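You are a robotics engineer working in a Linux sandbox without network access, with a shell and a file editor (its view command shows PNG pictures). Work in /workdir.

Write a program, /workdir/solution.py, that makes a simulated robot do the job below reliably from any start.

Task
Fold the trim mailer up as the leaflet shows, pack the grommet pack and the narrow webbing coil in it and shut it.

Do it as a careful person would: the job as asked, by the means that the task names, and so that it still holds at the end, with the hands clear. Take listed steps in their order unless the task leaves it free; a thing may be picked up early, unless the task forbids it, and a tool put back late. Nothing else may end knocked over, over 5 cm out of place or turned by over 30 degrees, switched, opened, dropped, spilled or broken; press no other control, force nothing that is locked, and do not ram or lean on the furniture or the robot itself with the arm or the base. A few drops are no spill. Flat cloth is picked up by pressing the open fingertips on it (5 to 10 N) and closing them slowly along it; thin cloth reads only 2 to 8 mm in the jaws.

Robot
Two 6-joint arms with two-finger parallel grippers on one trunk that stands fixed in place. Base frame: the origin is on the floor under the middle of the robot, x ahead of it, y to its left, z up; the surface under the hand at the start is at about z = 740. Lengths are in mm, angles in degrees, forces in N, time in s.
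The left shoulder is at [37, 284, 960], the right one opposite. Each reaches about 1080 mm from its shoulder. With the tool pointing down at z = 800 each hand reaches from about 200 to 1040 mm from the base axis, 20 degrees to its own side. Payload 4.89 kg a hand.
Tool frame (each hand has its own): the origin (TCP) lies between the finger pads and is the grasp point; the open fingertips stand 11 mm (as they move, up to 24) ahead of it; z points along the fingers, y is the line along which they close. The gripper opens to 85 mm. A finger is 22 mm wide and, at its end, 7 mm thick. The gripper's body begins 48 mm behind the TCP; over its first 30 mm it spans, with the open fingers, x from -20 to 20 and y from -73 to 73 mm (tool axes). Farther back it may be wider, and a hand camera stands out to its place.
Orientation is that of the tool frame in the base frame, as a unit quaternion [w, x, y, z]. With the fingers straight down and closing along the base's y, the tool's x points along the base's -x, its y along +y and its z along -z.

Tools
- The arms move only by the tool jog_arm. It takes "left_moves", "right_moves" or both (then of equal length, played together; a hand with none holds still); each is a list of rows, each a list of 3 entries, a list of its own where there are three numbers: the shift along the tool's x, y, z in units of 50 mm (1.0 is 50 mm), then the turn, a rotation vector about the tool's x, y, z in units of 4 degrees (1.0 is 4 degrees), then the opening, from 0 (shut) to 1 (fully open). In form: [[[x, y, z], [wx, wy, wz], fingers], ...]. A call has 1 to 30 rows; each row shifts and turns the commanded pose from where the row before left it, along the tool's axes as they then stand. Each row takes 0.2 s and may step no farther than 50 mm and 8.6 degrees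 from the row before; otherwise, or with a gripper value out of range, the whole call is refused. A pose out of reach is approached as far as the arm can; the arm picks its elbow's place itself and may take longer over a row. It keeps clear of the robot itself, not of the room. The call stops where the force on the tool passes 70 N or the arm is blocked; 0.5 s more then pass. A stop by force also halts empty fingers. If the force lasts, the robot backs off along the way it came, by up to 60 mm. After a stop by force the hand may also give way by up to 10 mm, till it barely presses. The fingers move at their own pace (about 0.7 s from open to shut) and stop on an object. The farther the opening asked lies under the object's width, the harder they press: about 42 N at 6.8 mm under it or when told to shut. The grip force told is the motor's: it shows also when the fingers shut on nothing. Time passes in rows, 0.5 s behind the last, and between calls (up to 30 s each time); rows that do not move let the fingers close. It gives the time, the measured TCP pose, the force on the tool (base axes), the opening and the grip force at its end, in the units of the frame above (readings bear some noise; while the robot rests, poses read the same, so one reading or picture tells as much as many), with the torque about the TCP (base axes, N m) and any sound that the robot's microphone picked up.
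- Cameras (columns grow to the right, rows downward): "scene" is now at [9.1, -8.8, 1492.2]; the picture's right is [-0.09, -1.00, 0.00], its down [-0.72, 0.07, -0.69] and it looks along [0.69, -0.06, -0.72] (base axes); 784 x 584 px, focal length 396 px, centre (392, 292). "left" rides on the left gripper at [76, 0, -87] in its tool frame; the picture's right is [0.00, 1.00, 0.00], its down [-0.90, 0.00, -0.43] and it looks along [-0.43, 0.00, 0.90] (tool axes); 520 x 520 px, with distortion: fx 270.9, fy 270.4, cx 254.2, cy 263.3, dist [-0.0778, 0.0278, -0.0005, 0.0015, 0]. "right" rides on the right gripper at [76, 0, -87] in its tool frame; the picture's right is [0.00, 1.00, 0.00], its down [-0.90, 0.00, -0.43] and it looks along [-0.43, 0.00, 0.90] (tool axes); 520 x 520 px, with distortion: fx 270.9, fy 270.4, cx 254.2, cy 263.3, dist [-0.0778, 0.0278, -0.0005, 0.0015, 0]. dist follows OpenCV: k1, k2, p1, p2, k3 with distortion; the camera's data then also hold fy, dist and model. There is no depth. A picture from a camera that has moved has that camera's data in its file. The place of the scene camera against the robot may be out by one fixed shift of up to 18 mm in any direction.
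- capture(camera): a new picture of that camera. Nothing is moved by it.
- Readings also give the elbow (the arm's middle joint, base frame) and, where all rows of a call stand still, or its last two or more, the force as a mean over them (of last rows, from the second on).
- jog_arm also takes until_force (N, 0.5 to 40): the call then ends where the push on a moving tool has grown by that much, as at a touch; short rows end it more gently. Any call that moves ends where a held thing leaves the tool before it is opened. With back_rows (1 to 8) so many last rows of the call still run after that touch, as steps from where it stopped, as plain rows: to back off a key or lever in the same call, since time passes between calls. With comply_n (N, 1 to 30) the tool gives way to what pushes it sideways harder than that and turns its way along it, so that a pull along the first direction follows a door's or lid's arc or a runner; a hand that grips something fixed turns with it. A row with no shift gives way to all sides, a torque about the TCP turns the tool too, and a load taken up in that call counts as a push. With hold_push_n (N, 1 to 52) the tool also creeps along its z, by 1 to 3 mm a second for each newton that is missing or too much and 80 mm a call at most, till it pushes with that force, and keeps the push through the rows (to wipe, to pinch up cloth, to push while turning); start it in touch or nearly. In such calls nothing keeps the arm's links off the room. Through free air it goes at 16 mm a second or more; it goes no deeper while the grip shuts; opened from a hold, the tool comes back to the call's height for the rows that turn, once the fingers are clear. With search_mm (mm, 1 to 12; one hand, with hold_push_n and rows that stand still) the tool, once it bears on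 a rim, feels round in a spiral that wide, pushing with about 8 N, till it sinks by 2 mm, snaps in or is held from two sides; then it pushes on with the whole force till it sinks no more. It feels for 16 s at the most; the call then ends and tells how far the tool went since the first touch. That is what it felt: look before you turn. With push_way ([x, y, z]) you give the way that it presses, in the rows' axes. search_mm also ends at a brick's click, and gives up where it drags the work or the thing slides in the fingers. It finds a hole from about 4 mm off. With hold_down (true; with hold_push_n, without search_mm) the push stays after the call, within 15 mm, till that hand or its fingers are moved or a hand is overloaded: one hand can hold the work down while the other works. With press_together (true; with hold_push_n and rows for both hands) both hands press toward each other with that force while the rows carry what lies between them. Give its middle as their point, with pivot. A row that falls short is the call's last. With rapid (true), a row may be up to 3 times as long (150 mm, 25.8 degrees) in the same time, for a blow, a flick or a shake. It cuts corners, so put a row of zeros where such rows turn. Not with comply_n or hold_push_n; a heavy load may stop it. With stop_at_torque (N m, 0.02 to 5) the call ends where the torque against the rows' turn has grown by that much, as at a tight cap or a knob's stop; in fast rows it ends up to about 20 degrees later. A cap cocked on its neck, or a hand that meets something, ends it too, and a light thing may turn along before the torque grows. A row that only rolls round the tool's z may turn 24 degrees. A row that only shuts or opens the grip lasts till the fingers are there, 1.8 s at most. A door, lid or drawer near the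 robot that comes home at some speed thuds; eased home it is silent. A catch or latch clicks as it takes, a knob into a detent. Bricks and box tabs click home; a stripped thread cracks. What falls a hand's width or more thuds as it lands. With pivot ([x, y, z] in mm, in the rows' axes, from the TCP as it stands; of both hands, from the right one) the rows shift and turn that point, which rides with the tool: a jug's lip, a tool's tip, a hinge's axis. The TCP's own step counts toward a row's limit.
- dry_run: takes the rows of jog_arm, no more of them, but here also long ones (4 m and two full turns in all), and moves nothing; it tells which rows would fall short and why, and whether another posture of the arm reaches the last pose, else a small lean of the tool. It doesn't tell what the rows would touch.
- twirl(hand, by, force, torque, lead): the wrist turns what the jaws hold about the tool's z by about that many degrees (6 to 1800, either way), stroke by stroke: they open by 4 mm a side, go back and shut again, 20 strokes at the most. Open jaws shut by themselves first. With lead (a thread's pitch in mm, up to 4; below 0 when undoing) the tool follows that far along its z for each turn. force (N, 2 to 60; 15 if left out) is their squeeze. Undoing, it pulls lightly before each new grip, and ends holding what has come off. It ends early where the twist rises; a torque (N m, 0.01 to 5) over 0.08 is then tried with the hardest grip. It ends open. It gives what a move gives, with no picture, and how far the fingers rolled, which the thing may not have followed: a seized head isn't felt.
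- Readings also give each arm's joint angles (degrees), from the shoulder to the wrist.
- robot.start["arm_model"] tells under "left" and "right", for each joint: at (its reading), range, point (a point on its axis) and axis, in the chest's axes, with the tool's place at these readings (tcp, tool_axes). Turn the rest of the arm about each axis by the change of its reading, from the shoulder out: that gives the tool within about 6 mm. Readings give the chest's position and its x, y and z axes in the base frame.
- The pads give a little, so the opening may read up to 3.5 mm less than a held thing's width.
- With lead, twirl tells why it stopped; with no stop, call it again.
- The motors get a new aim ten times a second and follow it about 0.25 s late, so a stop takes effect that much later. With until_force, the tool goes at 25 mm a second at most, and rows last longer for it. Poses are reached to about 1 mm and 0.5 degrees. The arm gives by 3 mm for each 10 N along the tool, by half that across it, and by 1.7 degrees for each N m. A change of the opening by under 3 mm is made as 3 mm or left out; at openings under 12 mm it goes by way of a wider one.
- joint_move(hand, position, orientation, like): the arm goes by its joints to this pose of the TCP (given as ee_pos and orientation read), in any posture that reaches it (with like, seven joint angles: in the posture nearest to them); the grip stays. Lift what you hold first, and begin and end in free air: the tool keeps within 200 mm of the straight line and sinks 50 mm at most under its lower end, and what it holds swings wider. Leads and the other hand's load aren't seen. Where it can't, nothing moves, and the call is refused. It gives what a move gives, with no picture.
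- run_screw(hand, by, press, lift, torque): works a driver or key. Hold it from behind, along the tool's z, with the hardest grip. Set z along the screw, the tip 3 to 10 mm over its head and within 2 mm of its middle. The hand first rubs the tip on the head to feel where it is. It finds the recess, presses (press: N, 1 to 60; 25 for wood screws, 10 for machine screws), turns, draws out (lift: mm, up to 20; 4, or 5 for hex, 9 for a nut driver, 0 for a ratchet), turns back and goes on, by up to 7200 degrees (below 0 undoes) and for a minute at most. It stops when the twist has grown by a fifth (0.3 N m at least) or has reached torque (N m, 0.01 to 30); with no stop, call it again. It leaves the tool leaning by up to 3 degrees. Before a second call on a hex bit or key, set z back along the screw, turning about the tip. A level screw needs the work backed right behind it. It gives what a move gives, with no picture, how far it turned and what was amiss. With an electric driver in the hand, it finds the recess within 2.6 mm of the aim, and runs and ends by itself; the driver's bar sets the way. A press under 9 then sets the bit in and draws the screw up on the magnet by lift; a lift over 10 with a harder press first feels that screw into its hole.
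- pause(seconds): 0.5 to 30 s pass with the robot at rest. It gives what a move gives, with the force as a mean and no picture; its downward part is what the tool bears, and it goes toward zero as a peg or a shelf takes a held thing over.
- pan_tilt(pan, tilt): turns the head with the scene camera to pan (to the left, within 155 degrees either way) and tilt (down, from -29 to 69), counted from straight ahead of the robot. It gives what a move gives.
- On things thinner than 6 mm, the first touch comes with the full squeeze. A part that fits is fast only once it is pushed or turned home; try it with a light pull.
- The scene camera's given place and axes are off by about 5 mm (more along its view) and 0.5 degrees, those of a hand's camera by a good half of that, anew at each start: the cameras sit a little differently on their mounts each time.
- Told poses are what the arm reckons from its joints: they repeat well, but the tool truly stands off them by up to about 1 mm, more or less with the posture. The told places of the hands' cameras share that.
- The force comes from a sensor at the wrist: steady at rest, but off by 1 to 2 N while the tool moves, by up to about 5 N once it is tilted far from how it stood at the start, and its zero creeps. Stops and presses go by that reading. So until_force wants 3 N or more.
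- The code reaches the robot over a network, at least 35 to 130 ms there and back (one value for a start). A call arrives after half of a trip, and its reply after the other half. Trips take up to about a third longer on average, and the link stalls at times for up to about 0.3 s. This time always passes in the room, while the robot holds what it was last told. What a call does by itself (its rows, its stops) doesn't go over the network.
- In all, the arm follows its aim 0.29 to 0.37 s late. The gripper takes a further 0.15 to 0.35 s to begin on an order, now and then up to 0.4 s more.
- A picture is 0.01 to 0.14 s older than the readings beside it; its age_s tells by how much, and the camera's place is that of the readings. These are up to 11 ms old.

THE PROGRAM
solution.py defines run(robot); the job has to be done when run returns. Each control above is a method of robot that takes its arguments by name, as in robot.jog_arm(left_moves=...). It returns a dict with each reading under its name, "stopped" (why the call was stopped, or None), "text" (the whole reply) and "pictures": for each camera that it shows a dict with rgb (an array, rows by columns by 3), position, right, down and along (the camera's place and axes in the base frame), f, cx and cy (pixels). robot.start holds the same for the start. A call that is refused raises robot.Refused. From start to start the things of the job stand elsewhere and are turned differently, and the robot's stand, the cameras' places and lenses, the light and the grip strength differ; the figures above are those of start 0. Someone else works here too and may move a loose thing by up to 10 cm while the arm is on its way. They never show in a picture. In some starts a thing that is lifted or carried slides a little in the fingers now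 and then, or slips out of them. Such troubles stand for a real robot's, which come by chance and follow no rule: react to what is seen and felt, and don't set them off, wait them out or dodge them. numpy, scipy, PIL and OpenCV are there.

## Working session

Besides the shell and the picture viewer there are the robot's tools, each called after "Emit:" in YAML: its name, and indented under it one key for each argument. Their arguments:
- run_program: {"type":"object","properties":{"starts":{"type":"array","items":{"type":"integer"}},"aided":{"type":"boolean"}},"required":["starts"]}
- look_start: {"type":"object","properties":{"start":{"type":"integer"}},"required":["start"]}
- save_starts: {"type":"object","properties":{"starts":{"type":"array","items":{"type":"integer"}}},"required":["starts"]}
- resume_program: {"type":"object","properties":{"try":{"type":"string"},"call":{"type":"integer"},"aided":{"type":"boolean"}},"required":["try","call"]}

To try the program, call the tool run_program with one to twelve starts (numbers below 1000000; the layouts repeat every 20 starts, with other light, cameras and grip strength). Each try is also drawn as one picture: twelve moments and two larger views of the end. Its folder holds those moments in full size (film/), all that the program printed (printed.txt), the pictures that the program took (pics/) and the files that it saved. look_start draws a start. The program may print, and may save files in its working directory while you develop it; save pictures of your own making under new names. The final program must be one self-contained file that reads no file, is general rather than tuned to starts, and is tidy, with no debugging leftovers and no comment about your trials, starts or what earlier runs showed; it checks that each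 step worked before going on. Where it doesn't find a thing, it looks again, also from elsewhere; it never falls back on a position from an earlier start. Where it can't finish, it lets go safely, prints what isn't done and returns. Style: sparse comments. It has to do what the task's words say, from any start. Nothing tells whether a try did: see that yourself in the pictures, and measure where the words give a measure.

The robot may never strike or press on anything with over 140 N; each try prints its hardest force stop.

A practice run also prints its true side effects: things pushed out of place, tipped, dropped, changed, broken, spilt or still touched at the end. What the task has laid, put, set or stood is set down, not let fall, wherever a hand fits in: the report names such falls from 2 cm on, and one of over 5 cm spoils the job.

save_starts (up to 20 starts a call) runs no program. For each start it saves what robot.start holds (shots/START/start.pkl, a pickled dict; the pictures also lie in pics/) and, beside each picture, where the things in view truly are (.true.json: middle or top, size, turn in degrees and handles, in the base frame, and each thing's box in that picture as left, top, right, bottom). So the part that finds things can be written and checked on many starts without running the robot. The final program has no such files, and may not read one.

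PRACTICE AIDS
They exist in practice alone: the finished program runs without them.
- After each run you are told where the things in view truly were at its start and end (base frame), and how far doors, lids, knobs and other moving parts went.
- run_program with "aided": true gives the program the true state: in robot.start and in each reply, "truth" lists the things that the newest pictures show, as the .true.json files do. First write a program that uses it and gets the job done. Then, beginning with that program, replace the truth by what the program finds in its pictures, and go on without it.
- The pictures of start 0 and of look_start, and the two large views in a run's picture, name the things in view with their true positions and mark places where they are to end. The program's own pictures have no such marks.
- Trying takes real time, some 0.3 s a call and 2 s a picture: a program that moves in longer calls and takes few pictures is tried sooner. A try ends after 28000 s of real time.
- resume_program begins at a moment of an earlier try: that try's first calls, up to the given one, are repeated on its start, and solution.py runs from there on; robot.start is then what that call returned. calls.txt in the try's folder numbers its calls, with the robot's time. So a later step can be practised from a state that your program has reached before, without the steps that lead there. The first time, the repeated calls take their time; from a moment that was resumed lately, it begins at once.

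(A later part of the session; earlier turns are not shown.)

View /workdir/z.png

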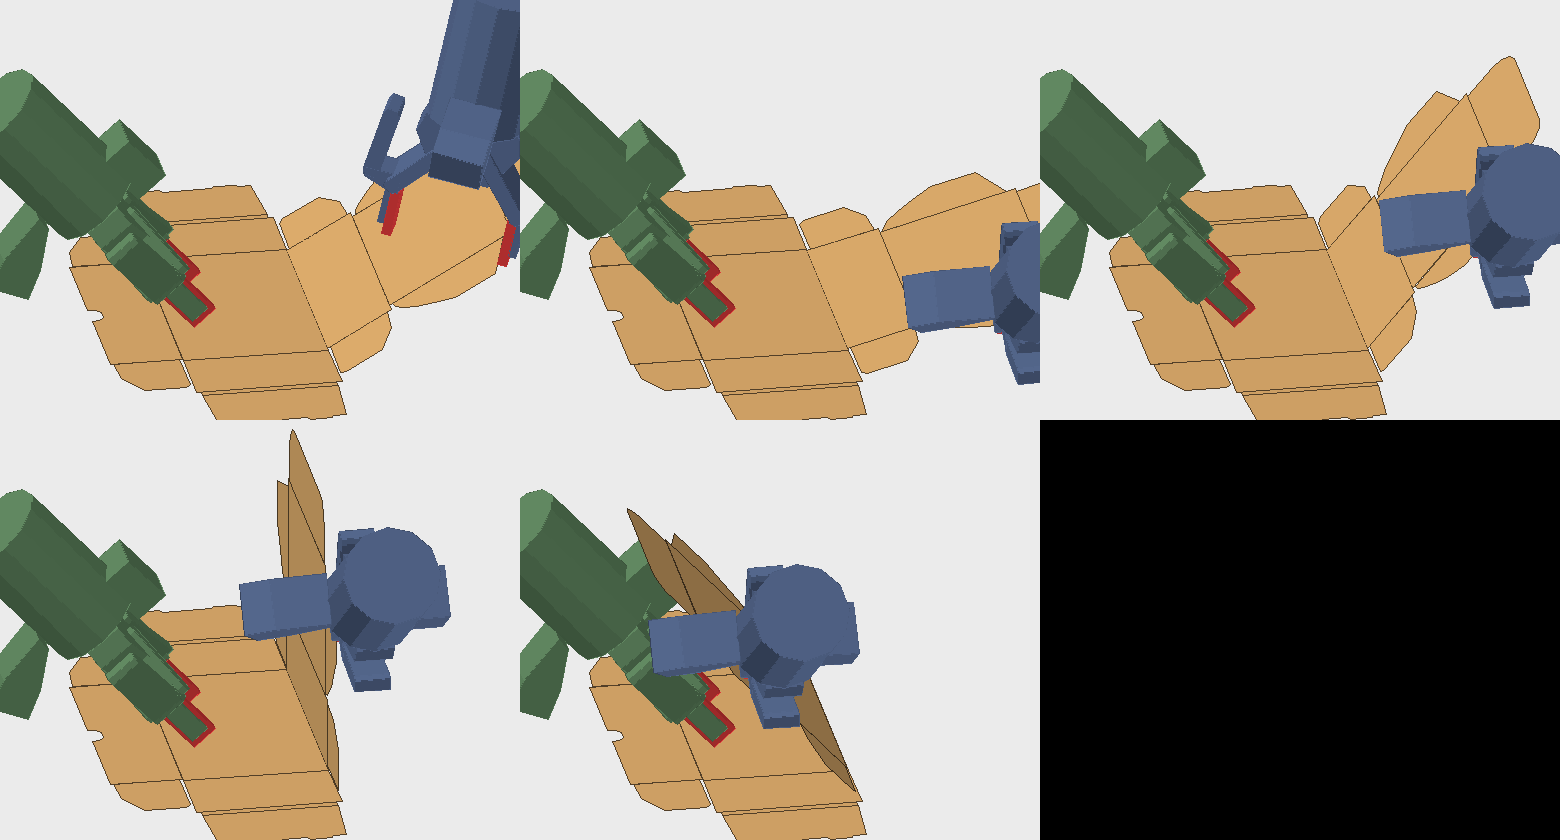

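```bash
cd /workdir; ls; cat src/a_geom.py; cat dev/lib0.py
```

```text
all.png
dev
pics
runs
shots
solution.py
src
start0
z.png
z2.png
"""Folds a roll-end mailer from its flat blank, packs two articles in it and shuts it."""
import cv2
import numpy as np
from scipy.optimize import least_squares
from scipy.spatial.transform import Rotation

LEFT, RIGHT = -1, 1
UP = np.array([0., 0., 1.])
OPEN = 85.
CARD = 2.8


class Failure(Exception):
    pass


def vec(*a):
    return np.array(a, float)


def unit(a):
    a = np.asarray(a, float)
    return a / np.linalg.norm(a)


def sind(a):
    return np.sin(np.radians(a))


def cosd(a):
    return np.cos(np.radians(a))


def wrap(a, period=360.):
    return (a + period / 2) % period - period / 2


def spin(axis, angle):
    return Rotation.from_rotvec(unit(axis) * np.radians(angle)).as_matrix()


def turn_between(a, b):
    return Rotation.from_matrix(a.T @ b).as_rotvec()


def heading(angle):
    return vec(cosd(angle), sind(angle), 0)


def attitude(lean=(1, 0), tilt=0., camera=(0, -1)):
    """Tool axes, the wrist leaning by tilt toward lean and the camera on the side named."""
    upright = np.column_stack([unit([*camera, 0]), np.cross(-UP, unit([*camera, 0])), -UP])
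    return spin(np.cross(UP, [*lean, 0]), tilt) @ upright


def tip_reach(gap):
    """How far the fingertips stand ahead of the TCP."""
    return np.sqrt(57.5 ** 2 - (gap / 2 - 5.7) ** 2) - 33.


class Frame:
    """A place on the bench. For the mailer: u to the right, v toward the lid, z up from the bench."""

    def __init__(self, origin, yaw):
        self.origin, self.yaw = np.array(origin, float), wrap(yaw)
        self.axes = spin(UP, yaw)

    def point(self, p):
        return self.origin + np.asarray(p, float) @ self.axes.T

    def local(self, p):
        return (np.asarray(p, float) - self.origin) @ self.axes


# The die cut: each panel's parent, a point and the way of its crease, and its outline.
WALL_V, LID_V, TUCK_V = 56.4, 114., 223.8
OUTER_U, TOP_U, INNER_U, END_U, EAR_U, WING_U = 93.4, 151.3, 158.1, 212., 89.9, 81.9


def mirrored(half):
    return half + [(-u, v) for u, v in half[::-1]]


def die_cut():
    panels = {
        'base': (None, None, None, mirrored([(OUTER_U, -WALL_V), (OUTER_U, WALL_V)])),
        'front': ('base', (0, -WALL_V), (-1, 0), mirrored(
            [(EAR_U, -WALL_V), (EAR_U, -113), (10.5, -113), (9, -107.5), (4.5, -103.5)])),
        'back': ('base', (0, WALL_V), (1, 0), mirrored([(EAR_U, WALL_V), (EAR_U, LID_V)])),
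        'lid': ('back', (0, LID_V), (1, 0), mirrored([(WING_U, LID_V), (WING_U, TUCK_V)])),
        'tuck': ('lid', (0, TUCK_V), (1, 0), mirrored(
            [(76.5, TUCK_V), (76.5, 254), (74, 264), (66, 272), (56, 275)])),
    }
    ear = [(EAR_U, 59), (137, 59), (141, 63), (141, 95.5), (116, 109), (EAR_U, 111)]
    for s in (LEFT, RIGHT):
        def add(name, parent, u, outline):
            panels[name, s] = (parent, (s * u, 0), (0, -s), [(s * a, b) for a, b in outline])
        add('front ear', 'front', EAR_U, [(u, -v) for u, v in ear])
        add('back ear', 'back', EAR_U, ear)
        add('outer', 'base', OUTER_U, [(OUTER_U, -57), (TOP_U, -57), (TOP_U, 57), (OUTER_U, 57)])
        add('top', ('outer', s), TOP_U, [(TOP_U, -53), (INNER_U, -53), (INNER_U, 53), (TOP_U, 53)])
        add('inner', ('top', s), INNER_U, [
            (INNER_U, -53), (END_U, -49.8), (END_U, -40), (215, -38), (215, -21), (END_U, -19),
            (END_U, 19), (215, 21), (215, 38), (END_U, 40), (END_U, 49.8), (INNER_U, 53)])
        add('wing', 'lid', WING_U, [(WING_U, 116.5), (89, 118), (97, 123), (107, 133), (118, 147),
                                    (129.5, 164), (129.5, 200), (WING_U, 216.5)])
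    return panels


PANELS = die_cut()


def fold(angles):
    """For each panel the turn and shift that take its flat place to its folded one."""
    placed = {}
    for name, (parent, point, way, _) in PANELS.items():
        if parent is None:
            placed[name] = np.eye(3), vec(0, 0, CARD / 2)
            continue
        rot, shift = placed[parent]
        bend, point = spin([*way, 0], angles.get(name, 0.)), vec(*point, 0)
        placed[name] = rot @ bend, shift + rot @ (point - bend @ point)
    return placed


def outlines(angles):
    return {name: np.pad(PANELS[name][3], ((0, 0), (0, 1))) @ rot.T + shift
            for name, (rot, shift) in fold(angles).items()}

import numpy as np, cv2, time
from scipy.spatial.transform import Rotation as Rot

def quat_R(q): return Rot.from_quat([q[1], q[2], q[3], q[0]]).as_matrix()
def R_quat(R):
    q = Rot.from_matrix(R).as_quat(); return [float(q[3]), float(q[0]), float(q[1]), float(q[2])]
def rot(axis, deg):
    a = np.asarray(axis, float); return Rot.from_rotvec(a / np.linalg.norm(a) * np.radians(deg)).as_matrix()
DOWN = np.diag([-1., 1., -1.])
V = lambda *a: np.array(a, float)

class Bot:
    def __init__(s, robot):
        s.r = robot; s.last = robot.start
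        s.cmd = {h: s.pose(h) for h in ('left', 'right')}
        s.op = {h: min(1., s.last[h + '_width'] / 85.) for h in ('left', 'right')}
    def pose(s, h): return np.array(s.last[h + '_ee_pos'], float), quat_R(s.last[h + '_orientation'])
    def force(s, h): return np.array(s.last[h + '_wrist_force'], float)
    def rows(s, h, poses):
        p, R = s.cmd[h]; out = []
        for q, Q, o in poses:
            out.append([list(map(float, R.T @ (q - p) / 50)), list(map(float, np.degrees(Rot.from_matrix(R.T @ Q).as_rotvec()) / 4)), float(o)])
            p, R = q, Q
        return out
    def line(s, h, q, Q=None, o=None, step=30., n=None, start=None):
        p, R = start or s.cmd[h]
        Q = R if Q is None else Q; o = s.op[h] if o is None else o
        w = Rot.from_matrix(R.T @ Q).as_rotvec()
        n = n or max(1, int(np.ceil(max(np.linalg.norm(q - p) / step, np.degrees(np.linalg.norm(w)) / 8.))))
        return [(p + (q - p) * k / n, R @ Rot.from_rotvec(w * k / n).as_matrix(), o) for k in range(1, n + 1)]
    def play(s, paths, **kw):
        n = max(len(v) for v in paths.values())
        paths = {h: v + [v[-1]] * (n - len(v)) for h, v in paths.items()}
        for i in range(0, n, 30):
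            a = {h + '_moves': s.rows(h, v[i:i + 30]) for h, v in paths.items()}
            s.last = s.r.jog_arm(**a, **kw)
            for h, v in paths.items():
                e = v[i:i + 30][-1]; s.cmd[h] = (e[0], e[1]); s.op[h] = e[2]
            if s.last['stopped']:
                'as was asked' in s.last['stopped'] or print('STOP', s.last['stopped'])
                for h in paths: s.cmd[h] = s.pose(h)
                break
        return s.last
    def go(s, h, q, Q=None, o=None, step=30., **kw):
        return s.play({h: s.line(h, np.array(q, float), Q, o, step)}, **kw)

def unit(a): a = np.asarray(a, float); return a / np.linalg.norm(a)
def aim(z, x):
    z = unit(z); x = unit(np.asarray(x, float) - z * (z @ np.asarray(x, float))); return np.stack([x, np.cross(z, x), z], 1)
def sind(a): return np.sin(np.radians(a))
def cosd(a): return np.cos(np.radians(a))
SHORT = {'left': 'L', 'right': 'R', 'front': 'F', 'back': 'B', 'outer': 'o', 'inner': 'i', 'wall': 'w', 'top': 't', 'ear': 'e', 'lid': 'lid', 'wing': 'wg'}
def tr(b, tag='', h=None):
    T = b.last.get('truth') or []
    s = ' '.join(''.join(SHORT.get(w, w) for w in t['name'].split()[2:]) + '=%d' % round(t['now']) for t in sorted(T, key=lambda t: t['name']) if 'now' in t and abs(t['now']) > .6)
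    m = [t for t in T if t['name'] == 'trim mailer']
    m = '%s y%s t%s' % ([int(a) for a in m[0]['centre']], m[0]['yaw'], m[0]['tilt']) if m else ''
    f = ' '.join('%s%s' % (k[0], np.round(b.force(k), 1).tolist()) for k in ('left', 'right'))
    snd = [l for l in b.last['text'].split('\n') if 'sound' in l.lower() or 'click' in l.lower()]
    print('%5.1f %s | %s | %s | %s' % (b.last['time_s'], tag, s, m, f), np.round(b.pose(h)[0], 1).tolist() if h else '', snd or '')
class Frame:
    def __init__(s, x, y, yaw, z=740.):
        s.o = V(x, y, z); s.R = rot([0, 0, 1], yaw)
    def p(s, *a): return s.o + s.R @ V(*a)
    def d(s, *a): return s.R @ V(*a)
def truth_frame(r):
    t = [t for t in r['truth'] if t['name'] == 'trim mailer'][0]
    return Frame(t['centre'][0], t['centre'][1], t['yaw'])

def push(b, h, poses, way, n, **kw):
    R = b.cmd[h][1]
    r = b.play({h: poses}, hold_push_n=n, push_way=[float(a) for a in R.T @ unit(way)], **kw)
    b.cmd[h] = b.pose(h)
    return r
def still(b, h, n): return [(b.cmd[h][0], b.cmd[h][1], b.op[h])] * n
def tail(r): return r['text'].split('head pan')[-1].split('\n', 1)[-1]
```

```bash
cd /workdir; cat dev/model.py; cat dev/vis0.py; cat dev/p1.py; ls runs; nproc; free -g
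```

```text
import sys,pickle,json
exec(open('/workdir/src/a_geom.py').read())
from scipy.spatial import cKDTree
from PIL import Image
np.set_printoptions(suppress=True,linewidth=160)
AM=pickle.load(open('/workdir/shots/0/start.pkl','rb'))['arm_model']
NAME={LEFT:'left',RIGHT:'right'}
def fk(s,q):
    m=AM[NAME[s]]; R=np.eye(3); t=np.zeros(3); pts=[]; axs=[]
    for i in range(7):
        if i==2: continue
        p=np.array(m['point'][i]); a=np.array(m['axis'][i]); pts.append(R@p+t+[0,0,960]); axs.append(R@a)
        B=spin(a,q[i]-m['at'][i]); t=t+R@(p-B@p); R=R@B
    return R@np.array(m['tcp'])+t+[0,0,960], R@np.array(m['tool_axes']).T, pts, axs
def ik(s,p,R,q0=None):
    m=AM[NAME[s]]; q=np.array(m['at'] if q0 is None else q0,float); idx=[0,1,3,4,5,6]; rg=np.array(m['range'])
    for it in range(120):
        P,Q,pts,axs=fk(s,q); e=np.r_[p-P,200*Rotation.from_matrix(R@Q.T).as_rotvec()]
        if np.linalg.norm(e)<.2: break
        J=np.array([np.r_[np.cross(a,P-o),200*a] for o,a in zip(pts,axs)]).T
        e=e*min(1,40/np.linalg.norm(e))
        q[idx]+=np.degrees(np.linalg.solve(J.T@J+25*np.eye(6),J.T@e)); q=np.clip(q,rg[:,0],rg[:,1])
    return q,np.linalg.norm(e)
def prism(poly,hx,x0=0):
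    return np.array([(x0+sx*hx,y,z) for sx in(-1,1) for y,z in poly],float)
def cyl(r,z0,z1): return np.array([(r*cosd(a),r*sind(a),z) for z in(z0,z1) for a in range(0,360,30)])
def bar(a,b,r):
    a,b=np.array(a,float),np.array(b,float); d=unit(b-a); n=np.array([-d[1],d[0]])
    return [a-d*r*.7+n*r*.7,a+n*r,b+n*r,b+d*r*.7+n*r*.7,b+d*r*.7-n*r*.7,b-n*r,a-n*r,a-d*r*.7-n*r*.7]
def parts(gap):
    T=tip_reach(gap); g=gap/2; P={}
    ph=np.arcsin((g-5.7)/57.5); d=np.arcsin(37/57.5)-ph
    k=np.array([30.6,-83.5])+np.array([[np.cos(d),-np.sin(d)],[np.sin(d),np.cos(d)]])@[31.5,-4.1]
    for s in(-1,1):
        f=lambda L:[(s*y,z) for y,z in L]
        P['pad',s]=prism(f([(g,T),(g+7,T),(g+7,T-38),(g,T-38)]),11)
        P['backing',s]=prism(f([(g+7,T-7),(g+12.5,T-7),(g+12.5,T-40),(g+7,T-40)]),7.5)
        P['follower',s]=prism(f([(g+2,T-38),(g+13,T-39),(g+30,T-46),(g+32,T-53),(g+2,T-53)]),13.5)
        P['coupler',s]=prism(f(bar((g+26,T-51),k+[1,-3],6.5)),13.5)
        P['link',s]=prism(f(bar((g+7.5,T-45),(13.2,-77.5),6)),19.5)
    P['palm']=prism([(-22,-52),(22,-52),(42,-85),(37,-100),(-37,-100),(-42,-85)],15)
    P['body']=cyl(38,-100,-215)
    P['block']=prism([(-20,-85),(20,-85),(20,-128),(-20,-128)],14,-42)
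    P['camera']=np.array([(x,y,z) for y in(-20,20) for x,z in((65,-96),(88,-85),(102,-112),(80,-123),(37,-130),(37,-118))],float)
    return P
from scipy.spatial import ConvexHull
_c={}
def cloud(gap):
    gap=round(gap)
    if gap not in _c:
        o={}
        for n,V in parts(gap).items():
            H=ConvexHull(V); L=[]; st=2 if n[0] in('pad','backing') else 4
            for a,b,c in V[H.simplices]:
                m=int(max(np.linalg.norm(b-a),np.linalg.norm(c-a))/st)+1
                i,j=np.meshgrid(range(m+1),range(m+1)); k=i+j<=m
                L.append(a+np.outer(i[k]/m,b-a)+np.outer(j[k]/m,c-a))
            L=np.vstack(L); o[n]=L[np.unique(np.round(L/st*2),axis=0,return_index=True)[1]]
        _c[gap]=o
    return _c[gap]
def pdist(P,poly):
    poly=np.array(poly,float); a=poly; b=np.roll(poly,-1,0); d=b-a
    w=P[:,None,:2]-a; t=np.clip((w*d).sum(-1)/(d*d).sum(-1),0,1); e=np.linalg.norm(w-t[...,None]*d,axis=-1).min(1)
    with np.errstate(all='ignore'):
        ins=(((a[:,1]>P[:,1:2])!=(b[:,1]>P[:,1:2]))&(P[:,:1]<a[:,0]+(P[:,1:2]-a[:,1])*d[:,0]/d[:,1])).sum(1)%2==1
    e[ins]=0; return np.hypot(e,P[:,2])-CARD/2
def tcp(tip,R,gap,finger=0): return np.array(tip,float)-R@[0,finger*gap/2,tip_reach(gap)]
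def nm(n): return n if isinstance(n,str) else n[0]+'LR'[n[1]>0]
def arm_caps(s,q):
    P,Q,pts,axs=fk(s,q); z=Q[:,2]
    sh=pts[1]; el=pts[2]; w1=pts[3]; w2=pts[4]; w3=pts[5]
    return [(sh,el+(sh-el)@axs[1]*axs[1],60),(el,w1,45),(w1,w2,45),(w2,w3,45),(w3+(w3-P)*.15,P-z*100,42)]
def segd(a,b,c,d):
    t=np.linspace(0,1,25)[:,None]; return cKDTree(a+t*(b-a)).query(c+t*(d-c))[0].min()
M0=Frame([632,0,740],-90)
def chk(tag,angles,hands,M=M0,lim=12,q0=None):
    pl=fold(angles); out=[]; W={}; Q={}
    for s,(p,R,gap) in hands.items():
        C={n:V@R.T+p for n,V in cloud(gap).items()}; W[s]=np.vstack(list(C.values())); L=[]
        for pn,(r,t) in pl.items():
            best=min((pdist((V-t)@r,PANELS[pn][3]).min(),nm(n)) for n,V in C.items())
            if best[0]<lim: L.append('%s:%s %.0f'%(nm(pn),best[1],best[0]))
        low=min((V[:,2].min(),nm(n)) for n,V in C.items() if n[0] not in('pad','backing'))
        Q[s],e=ik(s,M.point(p),M.axes@R)
        out.append('%s[%s] low %s %.0f q%s%s'%('LR'[s>0],', '.join(L),low[1],low[0],np.round(Q[s][[0,3,4,5,6]]).astype(int).tolist(),' UNREACH' if e>1 else ''))
    if len(W)==2:
        d=min(segd(a,b,c,d)-r1-r2 for a,b,r1 in arm_caps(LEFT,Q[LEFT]) for c,d,r2 in arm_caps(RIGHT,Q[RIGHT]))
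        out.append('hands %.0f arms %.0f'%(cKDTree(W[LEFT]).query(W[RIGHT][::3])[0].min(),d))
    print(tag,' | '.join(out))
def draw(angles,hands,az=-60,el=25,S=1.3,size=(520,420),c=(0,20,80)):
    f=-vec(cosd(el)*cosd(az),cosd(el)*sind(az),sind(el)); r=unit(np.cross(f,UP)); d=np.cross(f,r)
    img=np.full((size[1],size[0],3),235,np.uint8); Z=np.full(img.shape[:2],1e9)
    def face(V,col):
        n=np.cross(V[1]-V[0],V[-1]-V[0])
        if len(V)>3: n=np.cross(V-V.mean(0),np.roll(V,-1,0)-V.mean(0)).sum(0)
        if np.linalg.norm(n)<1e-6: return
        n=unit(n); Pp=np.c_[(V-c)@r*S+size[0]/2,(V-c)@d*S+size[1]/2]
        m=np.zeros(img.shape[:2],np.uint8); cv2.fillPoly(m,[np.round(Pp).astype(np.int32)],1)
        if len(V)>3: cv2.polylines(m,[np.round(Pp).astype(np.int32)],True,2)
        y,x=np.nonzero(m)
        if abs(n@f)<.02 or not len(x): return
        z=((V[0]-c)@n-(x-size[0]/2)/S*(r@n)-(y-size[1]/2)/S*(d@n))/(f@n); k=z<Z[y,x]; y,x=y[k],x[k]
        Z[y,x]=z[k]; img[y,x]=np.outer(np.where(m[y,x]==2,.4,1),np.array(col)*(.55+.45*abs(n@unit([.3,-.5,.8]))))
    for V in outlines(angles).values(): face(V,(225,175,110))
    for s,(p,R,gap) in hands.items():
        for n,V in parts(gap).items():
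            V=V@R.T+p
            for t in ConvexHull(V).simplices: face(V[t],(230,60,60) if n[0]=='pad' else (90,110,150) if s>0 else (100,140,100))
    return img
def sheet(ims,n=3,path='/workdir/z.png'):
    ims=list(ims)
    while len(ims)%n: ims.append(np.zeros_like(ims[0]))
    Image.fromarray(np.vstack([np.hstack(ims[i:i+n]) for i in range(0,len(ims),n)])).save(path)
def H(tip,R,gap=0,finger=0): return (tcp(tip,R,gap,finger),R,gap)
import numpy as np, cv2, json
from PIL import Image
def load(p):
    d=json.load(open(p+'.json')); d={k:(np.array(v,float) if isinstance(v,list) else v) for k,v in d.items()}
    d['rgb']=np.array(Image.open(p+'.png').convert('RGB')); return d
def project(c,P):
    Q=np.asarray(P,float)-c['position']; z=Q@c['along']; x=Q@c['right']/z; y=Q@c['down']/z
    if c.get('dist') is not None:
        k1,k2,p1,p2,k3=c['dist']; r=x*x+y*y; g=1+k1*r+k2*r*r+k3*r**3
        x,y=x*g+2*p1*x*y+p2*(r+2*x*x), y*g+p1*(r+2*y*y)+2*p2*x*y
    return np.stack([c['cx']+c['f']*x,c['cy']+c.get('fy',c['f'])*y],-1)
def rect(c,o,u,v,ur,vr,s):
    a=np.arange(ur[0],ur[1],1/s); b=np.arange(vr[1],vr[0],-1/s)
    P=np.array(o)+a[None,:,None]*np.array(u)+b[:,None,None]*np.array(v)
    m=project(c,P).astype(np.float32)
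    return cv2.remap(c['rgb'],m[...,0],m[...,1],cv2.INTER_CUBIC)
exec(open('/workdir/dev/model.py').read())
ims=[]
def show(tag,A,h,**k): chk(tag,A,h); ims.append(draw(A,h,**k))
n=(.33,.94)
hold=H((-20,-30,7),attitude((-.5,-.87),48,(-.87,.5)))
hold=H((0,-30,10),attitude((0,-1),42,(0,-1)),60)
for cam in((.94,-.33),(-.94,.33)):
    R=attitude(n,12,cam); f=np.sign(R[1,1])
    chk('pry',{}, {LEFT:hold,RIGHT:H((111,207.5,1.5),R,85,f)})
R=attitude(n,12,(.94,-.33)); f=np.sign(R[1,1])
show('pry30',{'back':30}, {LEFT:hold,RIGHT:H((111,56.4+151*cosd(30),1.5+151*sind(30)),R,85,f)},az=-10)
R=attitude((1,0),55,(0,-1))
for a in(15,50,90,132):
    p=vec(112,56.4+125*cosd(a)+12*sind(a),1.4+125*sind(a)-12*cosd(a))
    show('back%d'%a,{'back':a},{LEFT:hold,RIGHT:H(p,R)},az=-10)
for hold in(H((-20,-30,7),attitude((-.5,-.87),50,(-.87,.5))),H((-20,-30,7),attitude((-.5,-.87),50,(.87,-.5))),H((0,-30,7),attitude((0,-1),48,(0,-1))),H((-50,-25,7),attitude((-.8,-.6),52,(.6,-.8)))):
    chk('h',{'back':132},{LEFT:hold},lim=30)
sheet(ims)
002_start0
003_start0
004_start5
005_start5
006_start5
007_start5
008_start5
009_start5
010_start5
011_start5
012_start5
2
               total        used        free      shared  buff/cache   available
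Mem:               3           0           3           0           0           3
Swap:              0           0           0
```

View /workdir/start0/pics/000_scene.png

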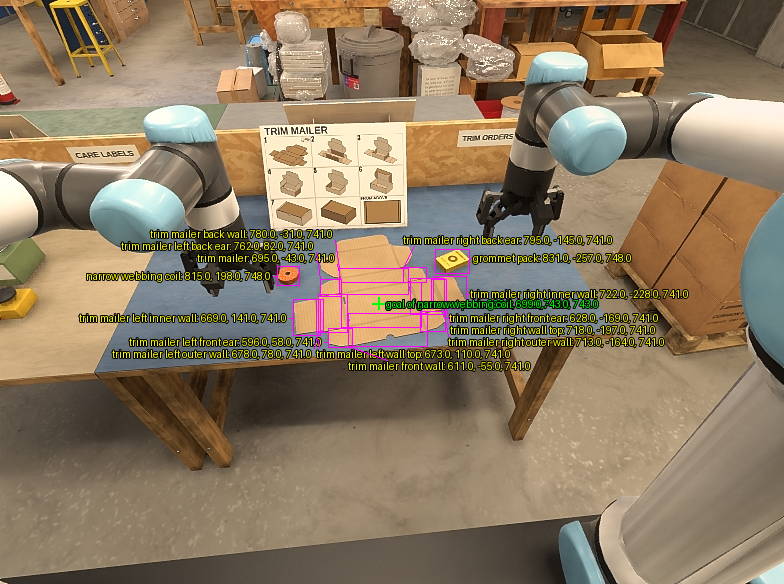

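```bash
cd /workdir; ls runs/002_start0/pics runs/003_start0/pics; ls pics; cat runs/012_start5/calls.txt | head -50
```

```text
runs/002_start0/pics:
000_left.json
000_left.png
000_right.json
000_right.png
000_scene.json
000_scene.png
003_right.json
003_right.png
006_right.json
006_right.png
008_right.json
008_right.png
010_right.json
010_right.png
013_right.json
013_right.png
015_left.json
015_left.png
016_scene.json
016_scene.png

runs/003_start0/pics:
000_left.json
000_left.png
000_right.json
000_right.png
000_scene.json
000_scene.png
003_right.json
003_right.png
006_right.json
006_right.png
008_right.json
008_right.png
010_right.json
010_right.png
013_right.json
013_right.png
015_right.json
015_right.png
017_right.json
017_right.png
020_right.json
020_right.png
027_left.json
027_left.png
031_left.json
031_left.png
034_left.json
034_left.png
038_left.json
038_left.png
041_left.json
041_left.png
045_left.json
045_left.png
1 2.6 s jog_arm
2 3.9 s jog_arm
3 6.2 s jog_arm
4 9.2 s jog_arm
5 10.9 s jog_arm
6 12.5 s pause
7 15.2 s jog_arm
8 16.1 s jog_arm
9 16.9 s jog_arm
10 17.8 s jog_arm
11 18.6 s jog_arm
12 19.5 s jog_arm
13 20.4 s jog_arm
14 21.2 s jog_arm
15 22.1 s jog_arm
16 23.0 s jog_arm
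17 24.2 s jog_arm
18 25.5 s jog_arm
19 26.8 s jog_arm
20 28.0 s jog_arm
21 29.3 s jog_arm
22 30.6 s jog_arm
23 31.8 s jog_arm
24 33.1 s jog_arm
25 34.8 s jog_arm
26 36.0 s jog_arm
27 36.9 s jog_arm
28 37.9 s jog_arm
29 39.8 s jog_arm
30 40.8 s jog_arm
31 42.5 s jog_arm
32 43.4 s jog_arm
33 45.4 s jog_arm
34 47.3 s jog_arm
35 49.8 s jog_arm
36 51.9 s jog_arm
37 54.5 s jog_arm
38 57.0 s jog_arm
39 59.9 s jog_arm
40 62.8 s jog_arm
41 65.6 s jog_arm
42 91.2 s pause
43 94.1 s jog_arm
44 97.0 s jog_arm
45 99.8 s jog_arm
46 102.9 s jog_arm
47 105.7 s jog_arm
48 109.0 s jog_arm
49 112.0 s jog_arm
50 115.3 s jog_arm
```

```bash
cd /workdir; python3 -c "
from PIL import Image
import glob
fs=sorted(glob.glob('runs/002_start0/pics/0[01]*_right.png'))[1:]+sorted(glob.glob('runs/003_start0/pics/0[01]*_right.png'))[1:]
ims=[Image.open(f).resize((300,300)) for f in fs]
S=Image.new('RGB',(1200,900))
for i,m in enumerate(ims[:12]): S.paste(m,(i%4*300,i//4*300))
S.save('z.png'); print(fs)"
```

```text
['runs/002_start0/pics/003_right.png', 'runs/002_start0/pics/006_right.png', 'runs/002_start0/pics/008_right.png', 'runs/002_start0/pics/010_right.png', 'runs/002_start0/pics/013_right.png', 'runs/003_start0/pics/003_right.png', 'runs/003_start0/pics/006_right.png', 'runs/003_start0/pics/008_right.png', 'runs/003_start0/pics/010_right.png', 'runs/003_start0/pics/013_right.png', 'runs/003_start0/pics/015_right.png', 'runs/003_start0/pics/017_right.png']
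```

View /workdir/z.png

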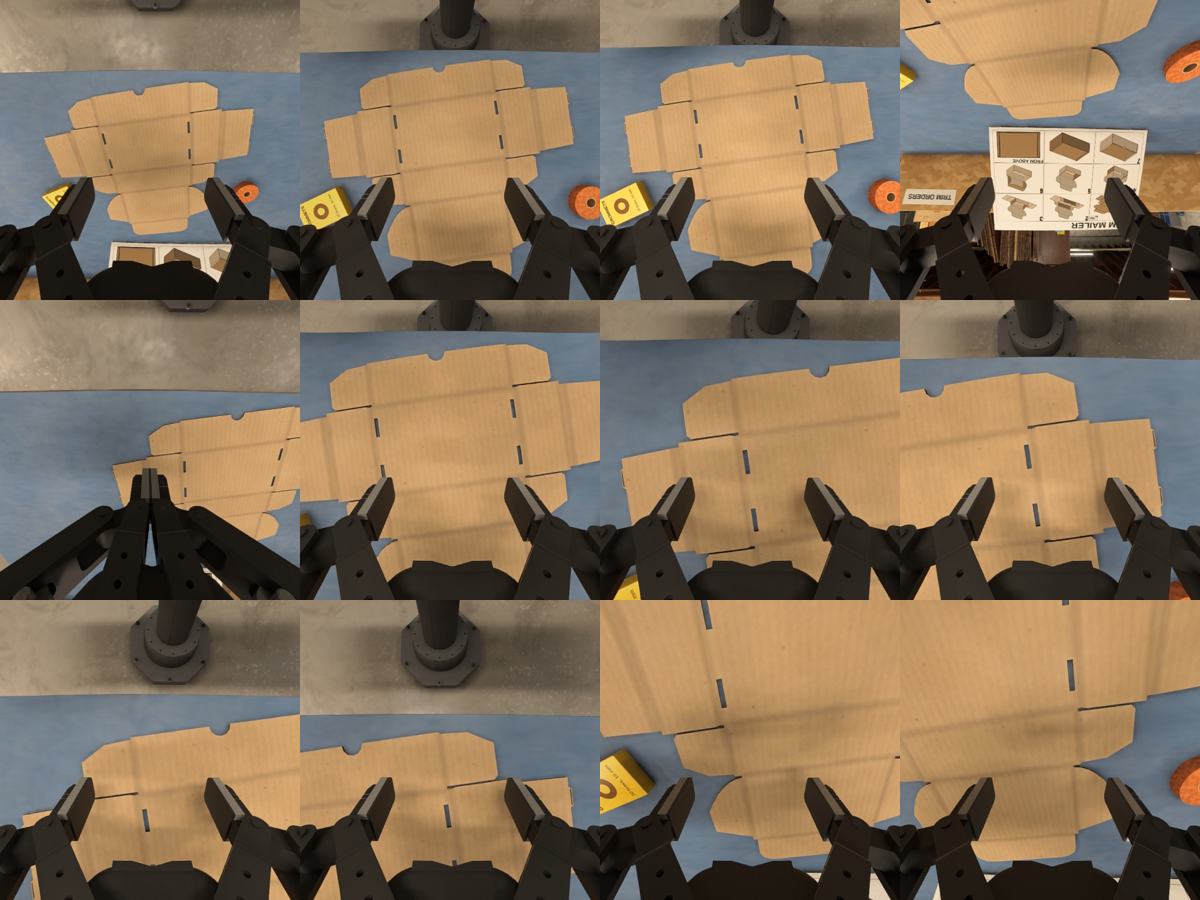

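```bash
cd /workdir; python3 -c "
from PIL import Image
m=Image.open('runs/002_start0/pics/010_right.png').crop((140,205,445,410)).rotate(180).resize((1220,820),Image.LANCZOS); m.save('z.png')"; ls runs/003_start0/pics | tail -20
```

```text
013_right.json
013_right.png
015_right.json
015_right.png
017_right.json
017_right.png
020_right.json
020_right.png
027_left.json
027_left.png
031_left.json
031_left.png
034_left.json
034_left.png
038_left.json
038_left.png
041_left.json
041_left.png
045_left.json
045_left.png
```

View /workdir/z.png

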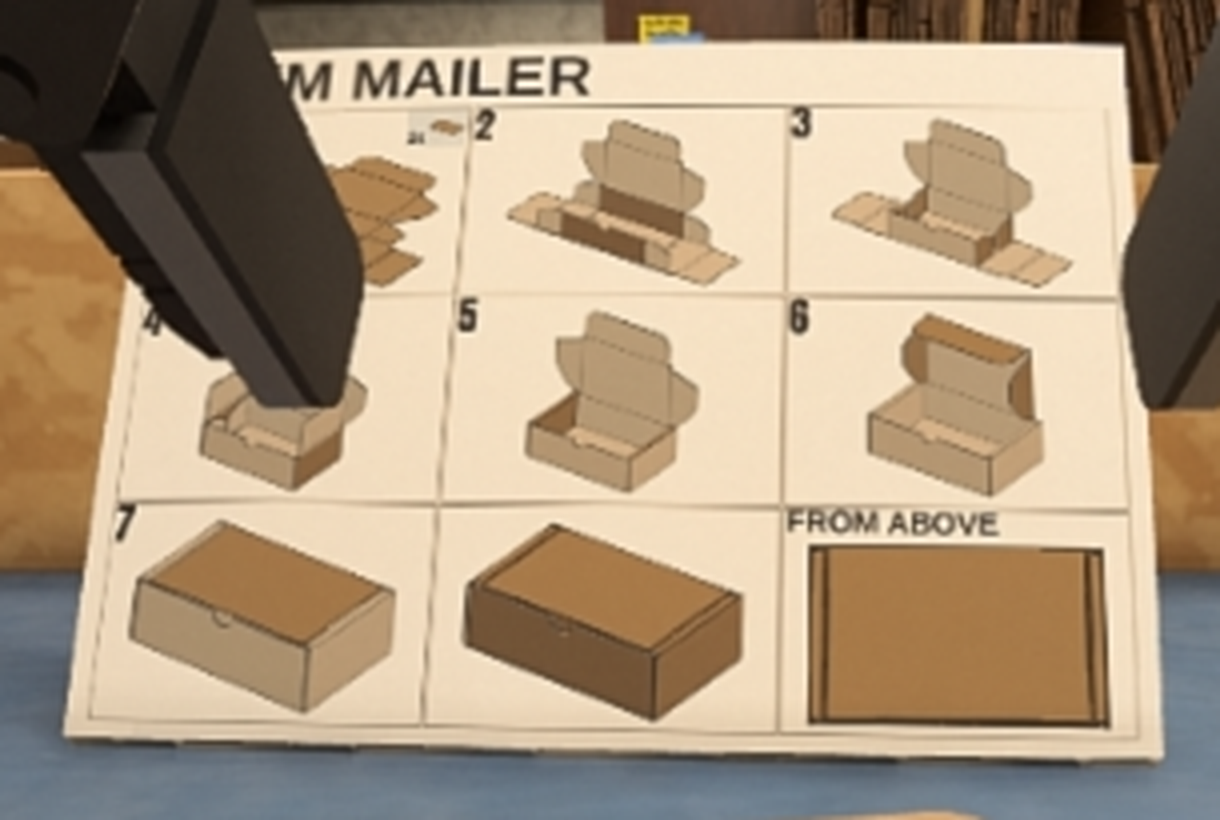

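```bash
cd /workdir; ls runs/012_start5; tail -32 runs/012_start5/printed.txt | cut -c1-200; tail -60 solution.py
```

```text
calls.txt
film
film.png
pics
printed.txt
solution.py
up [-98.1  30.5] [-11.1   1.6] 30.9
off [-119.6   30. ] [ 0.6 -0.2] 9.6
under [-111.    5.] [-0.8  0.4] 9.6
48 [-91.7  36.8] [-5.6  0.1] 47.7
off [-134.3   47.2] [-0.3  0. ] 19.4
under [-108.6   10.7] [-10.7   3. ] 20.6
c65 [-76.9  41. ] [-2.7 -3.5] 67.0
c25 [-97.7  18.9] [-1.2  0.3] 36.9
c95 [-54.9  46.7] [-4.9 -0.9] 91.2
c40 [-91.8  29.7] [0.2 0.5] 48.0
c115 [-39.1  44.4] [-3.6  3.5] 109.6
c50 [-86.8  34.9] [-0.1  0.5] 55.0
c135 [-26.2  35.7] [-0.3  4. ] 130.3
c55 [-83.5  37.7] [0.4 0.7] 65.5
c135 [-26.1  35.6] [-2.3  3.5] 130.6
waited [-26.   35.4] [-2.   3.1] 130.8
c55 [-83.3  37.6] [0.5 1.1] 77.6
c135 [-26.4  35.5] [-1.7  3.1] 130.2
c55 [-83.1  37.8] [-0.2  0.4] 77.6
c150 [-20.7  29.9] [-8.6 10.7] 141.0
c65 [-76.7  42.1] [-0.3  1.4] 79.9
c160 [-18.9  27.3] [-14.7  19.5] 145.7
c70 [-73.2  43.1] [0.4 0.7] 82.4
c170 [-16.8  23.6] [-14.8  27.6] 151.8
c70 [-73.3  43.8] [0.6 0.8] 86.1
c176 [-15.1  18.5] [-13.6  27.3] 161.1
c70 [-73.2  43.8] [0.3 0.8] 89.9
waited [-73.2  43.7] [0.6 0.7] 89.8
        s.o = V(x, y, z); s.R = rot([0, 0, 1], yaw)
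    def p(s, *a): return s.o + s.R @ V(*a)
    def d(s, *a): return s.R @ V(*a)
def truth_frame(r):
    t = [t for t in r['truth'] if t['name'] == 'trim mailer'][0]
    return Frame(t['centre'][0], t['centre'][1], t['yaw'])

def push(b, h, poses, way, n, **kw):
    R = b.cmd[h][1]
    r = b.play({h: poses}, hold_push_n=n, push_way=[float(a) for a in R.T @ unit(way)], **kw)
    b.cmd[h] = b.pose(h)
    return r
def still(b, h, n): return [(b.cmd[h][0], b.cmd[h][1], b.op[h])] * n
def tail(r): return r['text'].split('head pan')[-1].split('\n', 1)[-1]

def run(robot):
    np.set_printoptions(suppress=True)
    b = Bot(robot); M = truth_frame(robot.start)
    RL = aim(M.d(sind(45),-.3,-cosd(45)), M.d(0,-1,0))
    b.go('left', M.p(-10,25,80)-24*RL[:,2], RL, 0.)
    b.go('left', M.p(-10,25,12)-24*RL[:,2], RL, 0.)
    r=push(b,'left',still(b,'left',8),[0,0,-1],40,hold_down=True)
    ang=lambda:[t for t in b.last['truth'] if t['name'].endswith('front wall')][0]['now']
    tilt=12
    R=aim(M.d(0,sind(tilt),-cosd(tilt)),M.d(1,0,0))
    s=np.sign(R[:,1]@M.d(0,1,0))
    off=R@V(0,-s*42.5,11)
    F0=V(0,0,0); U=60
    def T(tag):
        p=M.R.T@(b.pose('right')[0]+off-M.o); f=M.R.T@(b.force('right')-F0); a=ang()
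        print(tag,np.round(p,1)[1:],np.round(f,1)[1:],a)
    b.go('right', M.p(U,-119,30)-off,R,1.); b.cmd['right']=b.pose('right')
    b.go('right', M.p(U,-119,12)-off,R); b.last=robot.pause(seconds=1); F0=b.force('right')
    b.go('right', M.p(U,-119,-5)-off,R,step=1.5,until_force=4)
    for k in range(14):
        b.go('right', b.cmd['right'][0]+M.d(0,1,0))
        if (M.R.T@b.force('right'))[1]<-8: break
    for k in range(8):
        a=ang()+2; fr=-(b.force('right')-F0)@M.d(0,cosd(a),-sind(a))
        b.go('right', b.cmd['right'][0]+M.d(0,sind(a),cosd(a))*4+M.d(0,cosd(a),-sind(a))*(.4+.25*(11-fr)),step=2)
    T('up')
    b.go('right', b.cmd['right'][0]+M.d(0,-25,0),step=5); T('off')
    M=truth_frame(b.last)
    R2=aim(M.d(0,sind(30),-cosd(30)),M.d(1,0,0)); off=R2@V(0,-s*42.5,11)
    b.go('right', M.p(U,-125,15)-off,R2); b.cmd['right']=b.pose('right')
    b.go('right', M.p(U,-125,4.5)-off,R2)
    b.go('right', M.p(U,-111,4.5)-off,R2); T('under')
    c=lambda a,r=45:M.p(U,-56.5,1.3)+M.d(0,-cosd(a),sind(a))*r+M.d(0,-sind(a),-cosd(a))*1.3
    b.play({'right':[(c(a,r)-off,R2,1.) for a,r in ((8,53),(16,52),(24,51),(32,50),(40,49),(48,48))]}); T('48')
    b.go('right', c(48,48)-off+M.d(0,-45,10)); T('off')
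    R2=aim(M.d(0,sind(35),-cosd(35)),M.d(1,0,0)); off=R2@V(0,7*s,24.3)
    b.go('right', c(15,70)-off,R2,0.); b.cmd['right']=b.pose('right')
    b.go('right', c(12,50)-off,R2,0.); T('under')
    def arc(a0,a1):
        n=int(abs(a1-a0)/8)+1
        b.play({'right':[(c(a,45)-off,R2,0.) for a in np.linspace(a0,a1,n+1)[1:]]}); T('c%d'%a1)
    a=12
    for a1,w in ((65,0),(25,0),(95,0),(40,0),(115,0),(50,0),(135,0),(55,0),(135,25),(55,0),(135,0),(55,0),(150,0),(65,0),(160,0),(70,0),(170,0),(70,0),(176,0),(70,30)):
        arc(a,a1); a=a1
        if w: b.last=robot.pause(seconds=w); T('waited')
```

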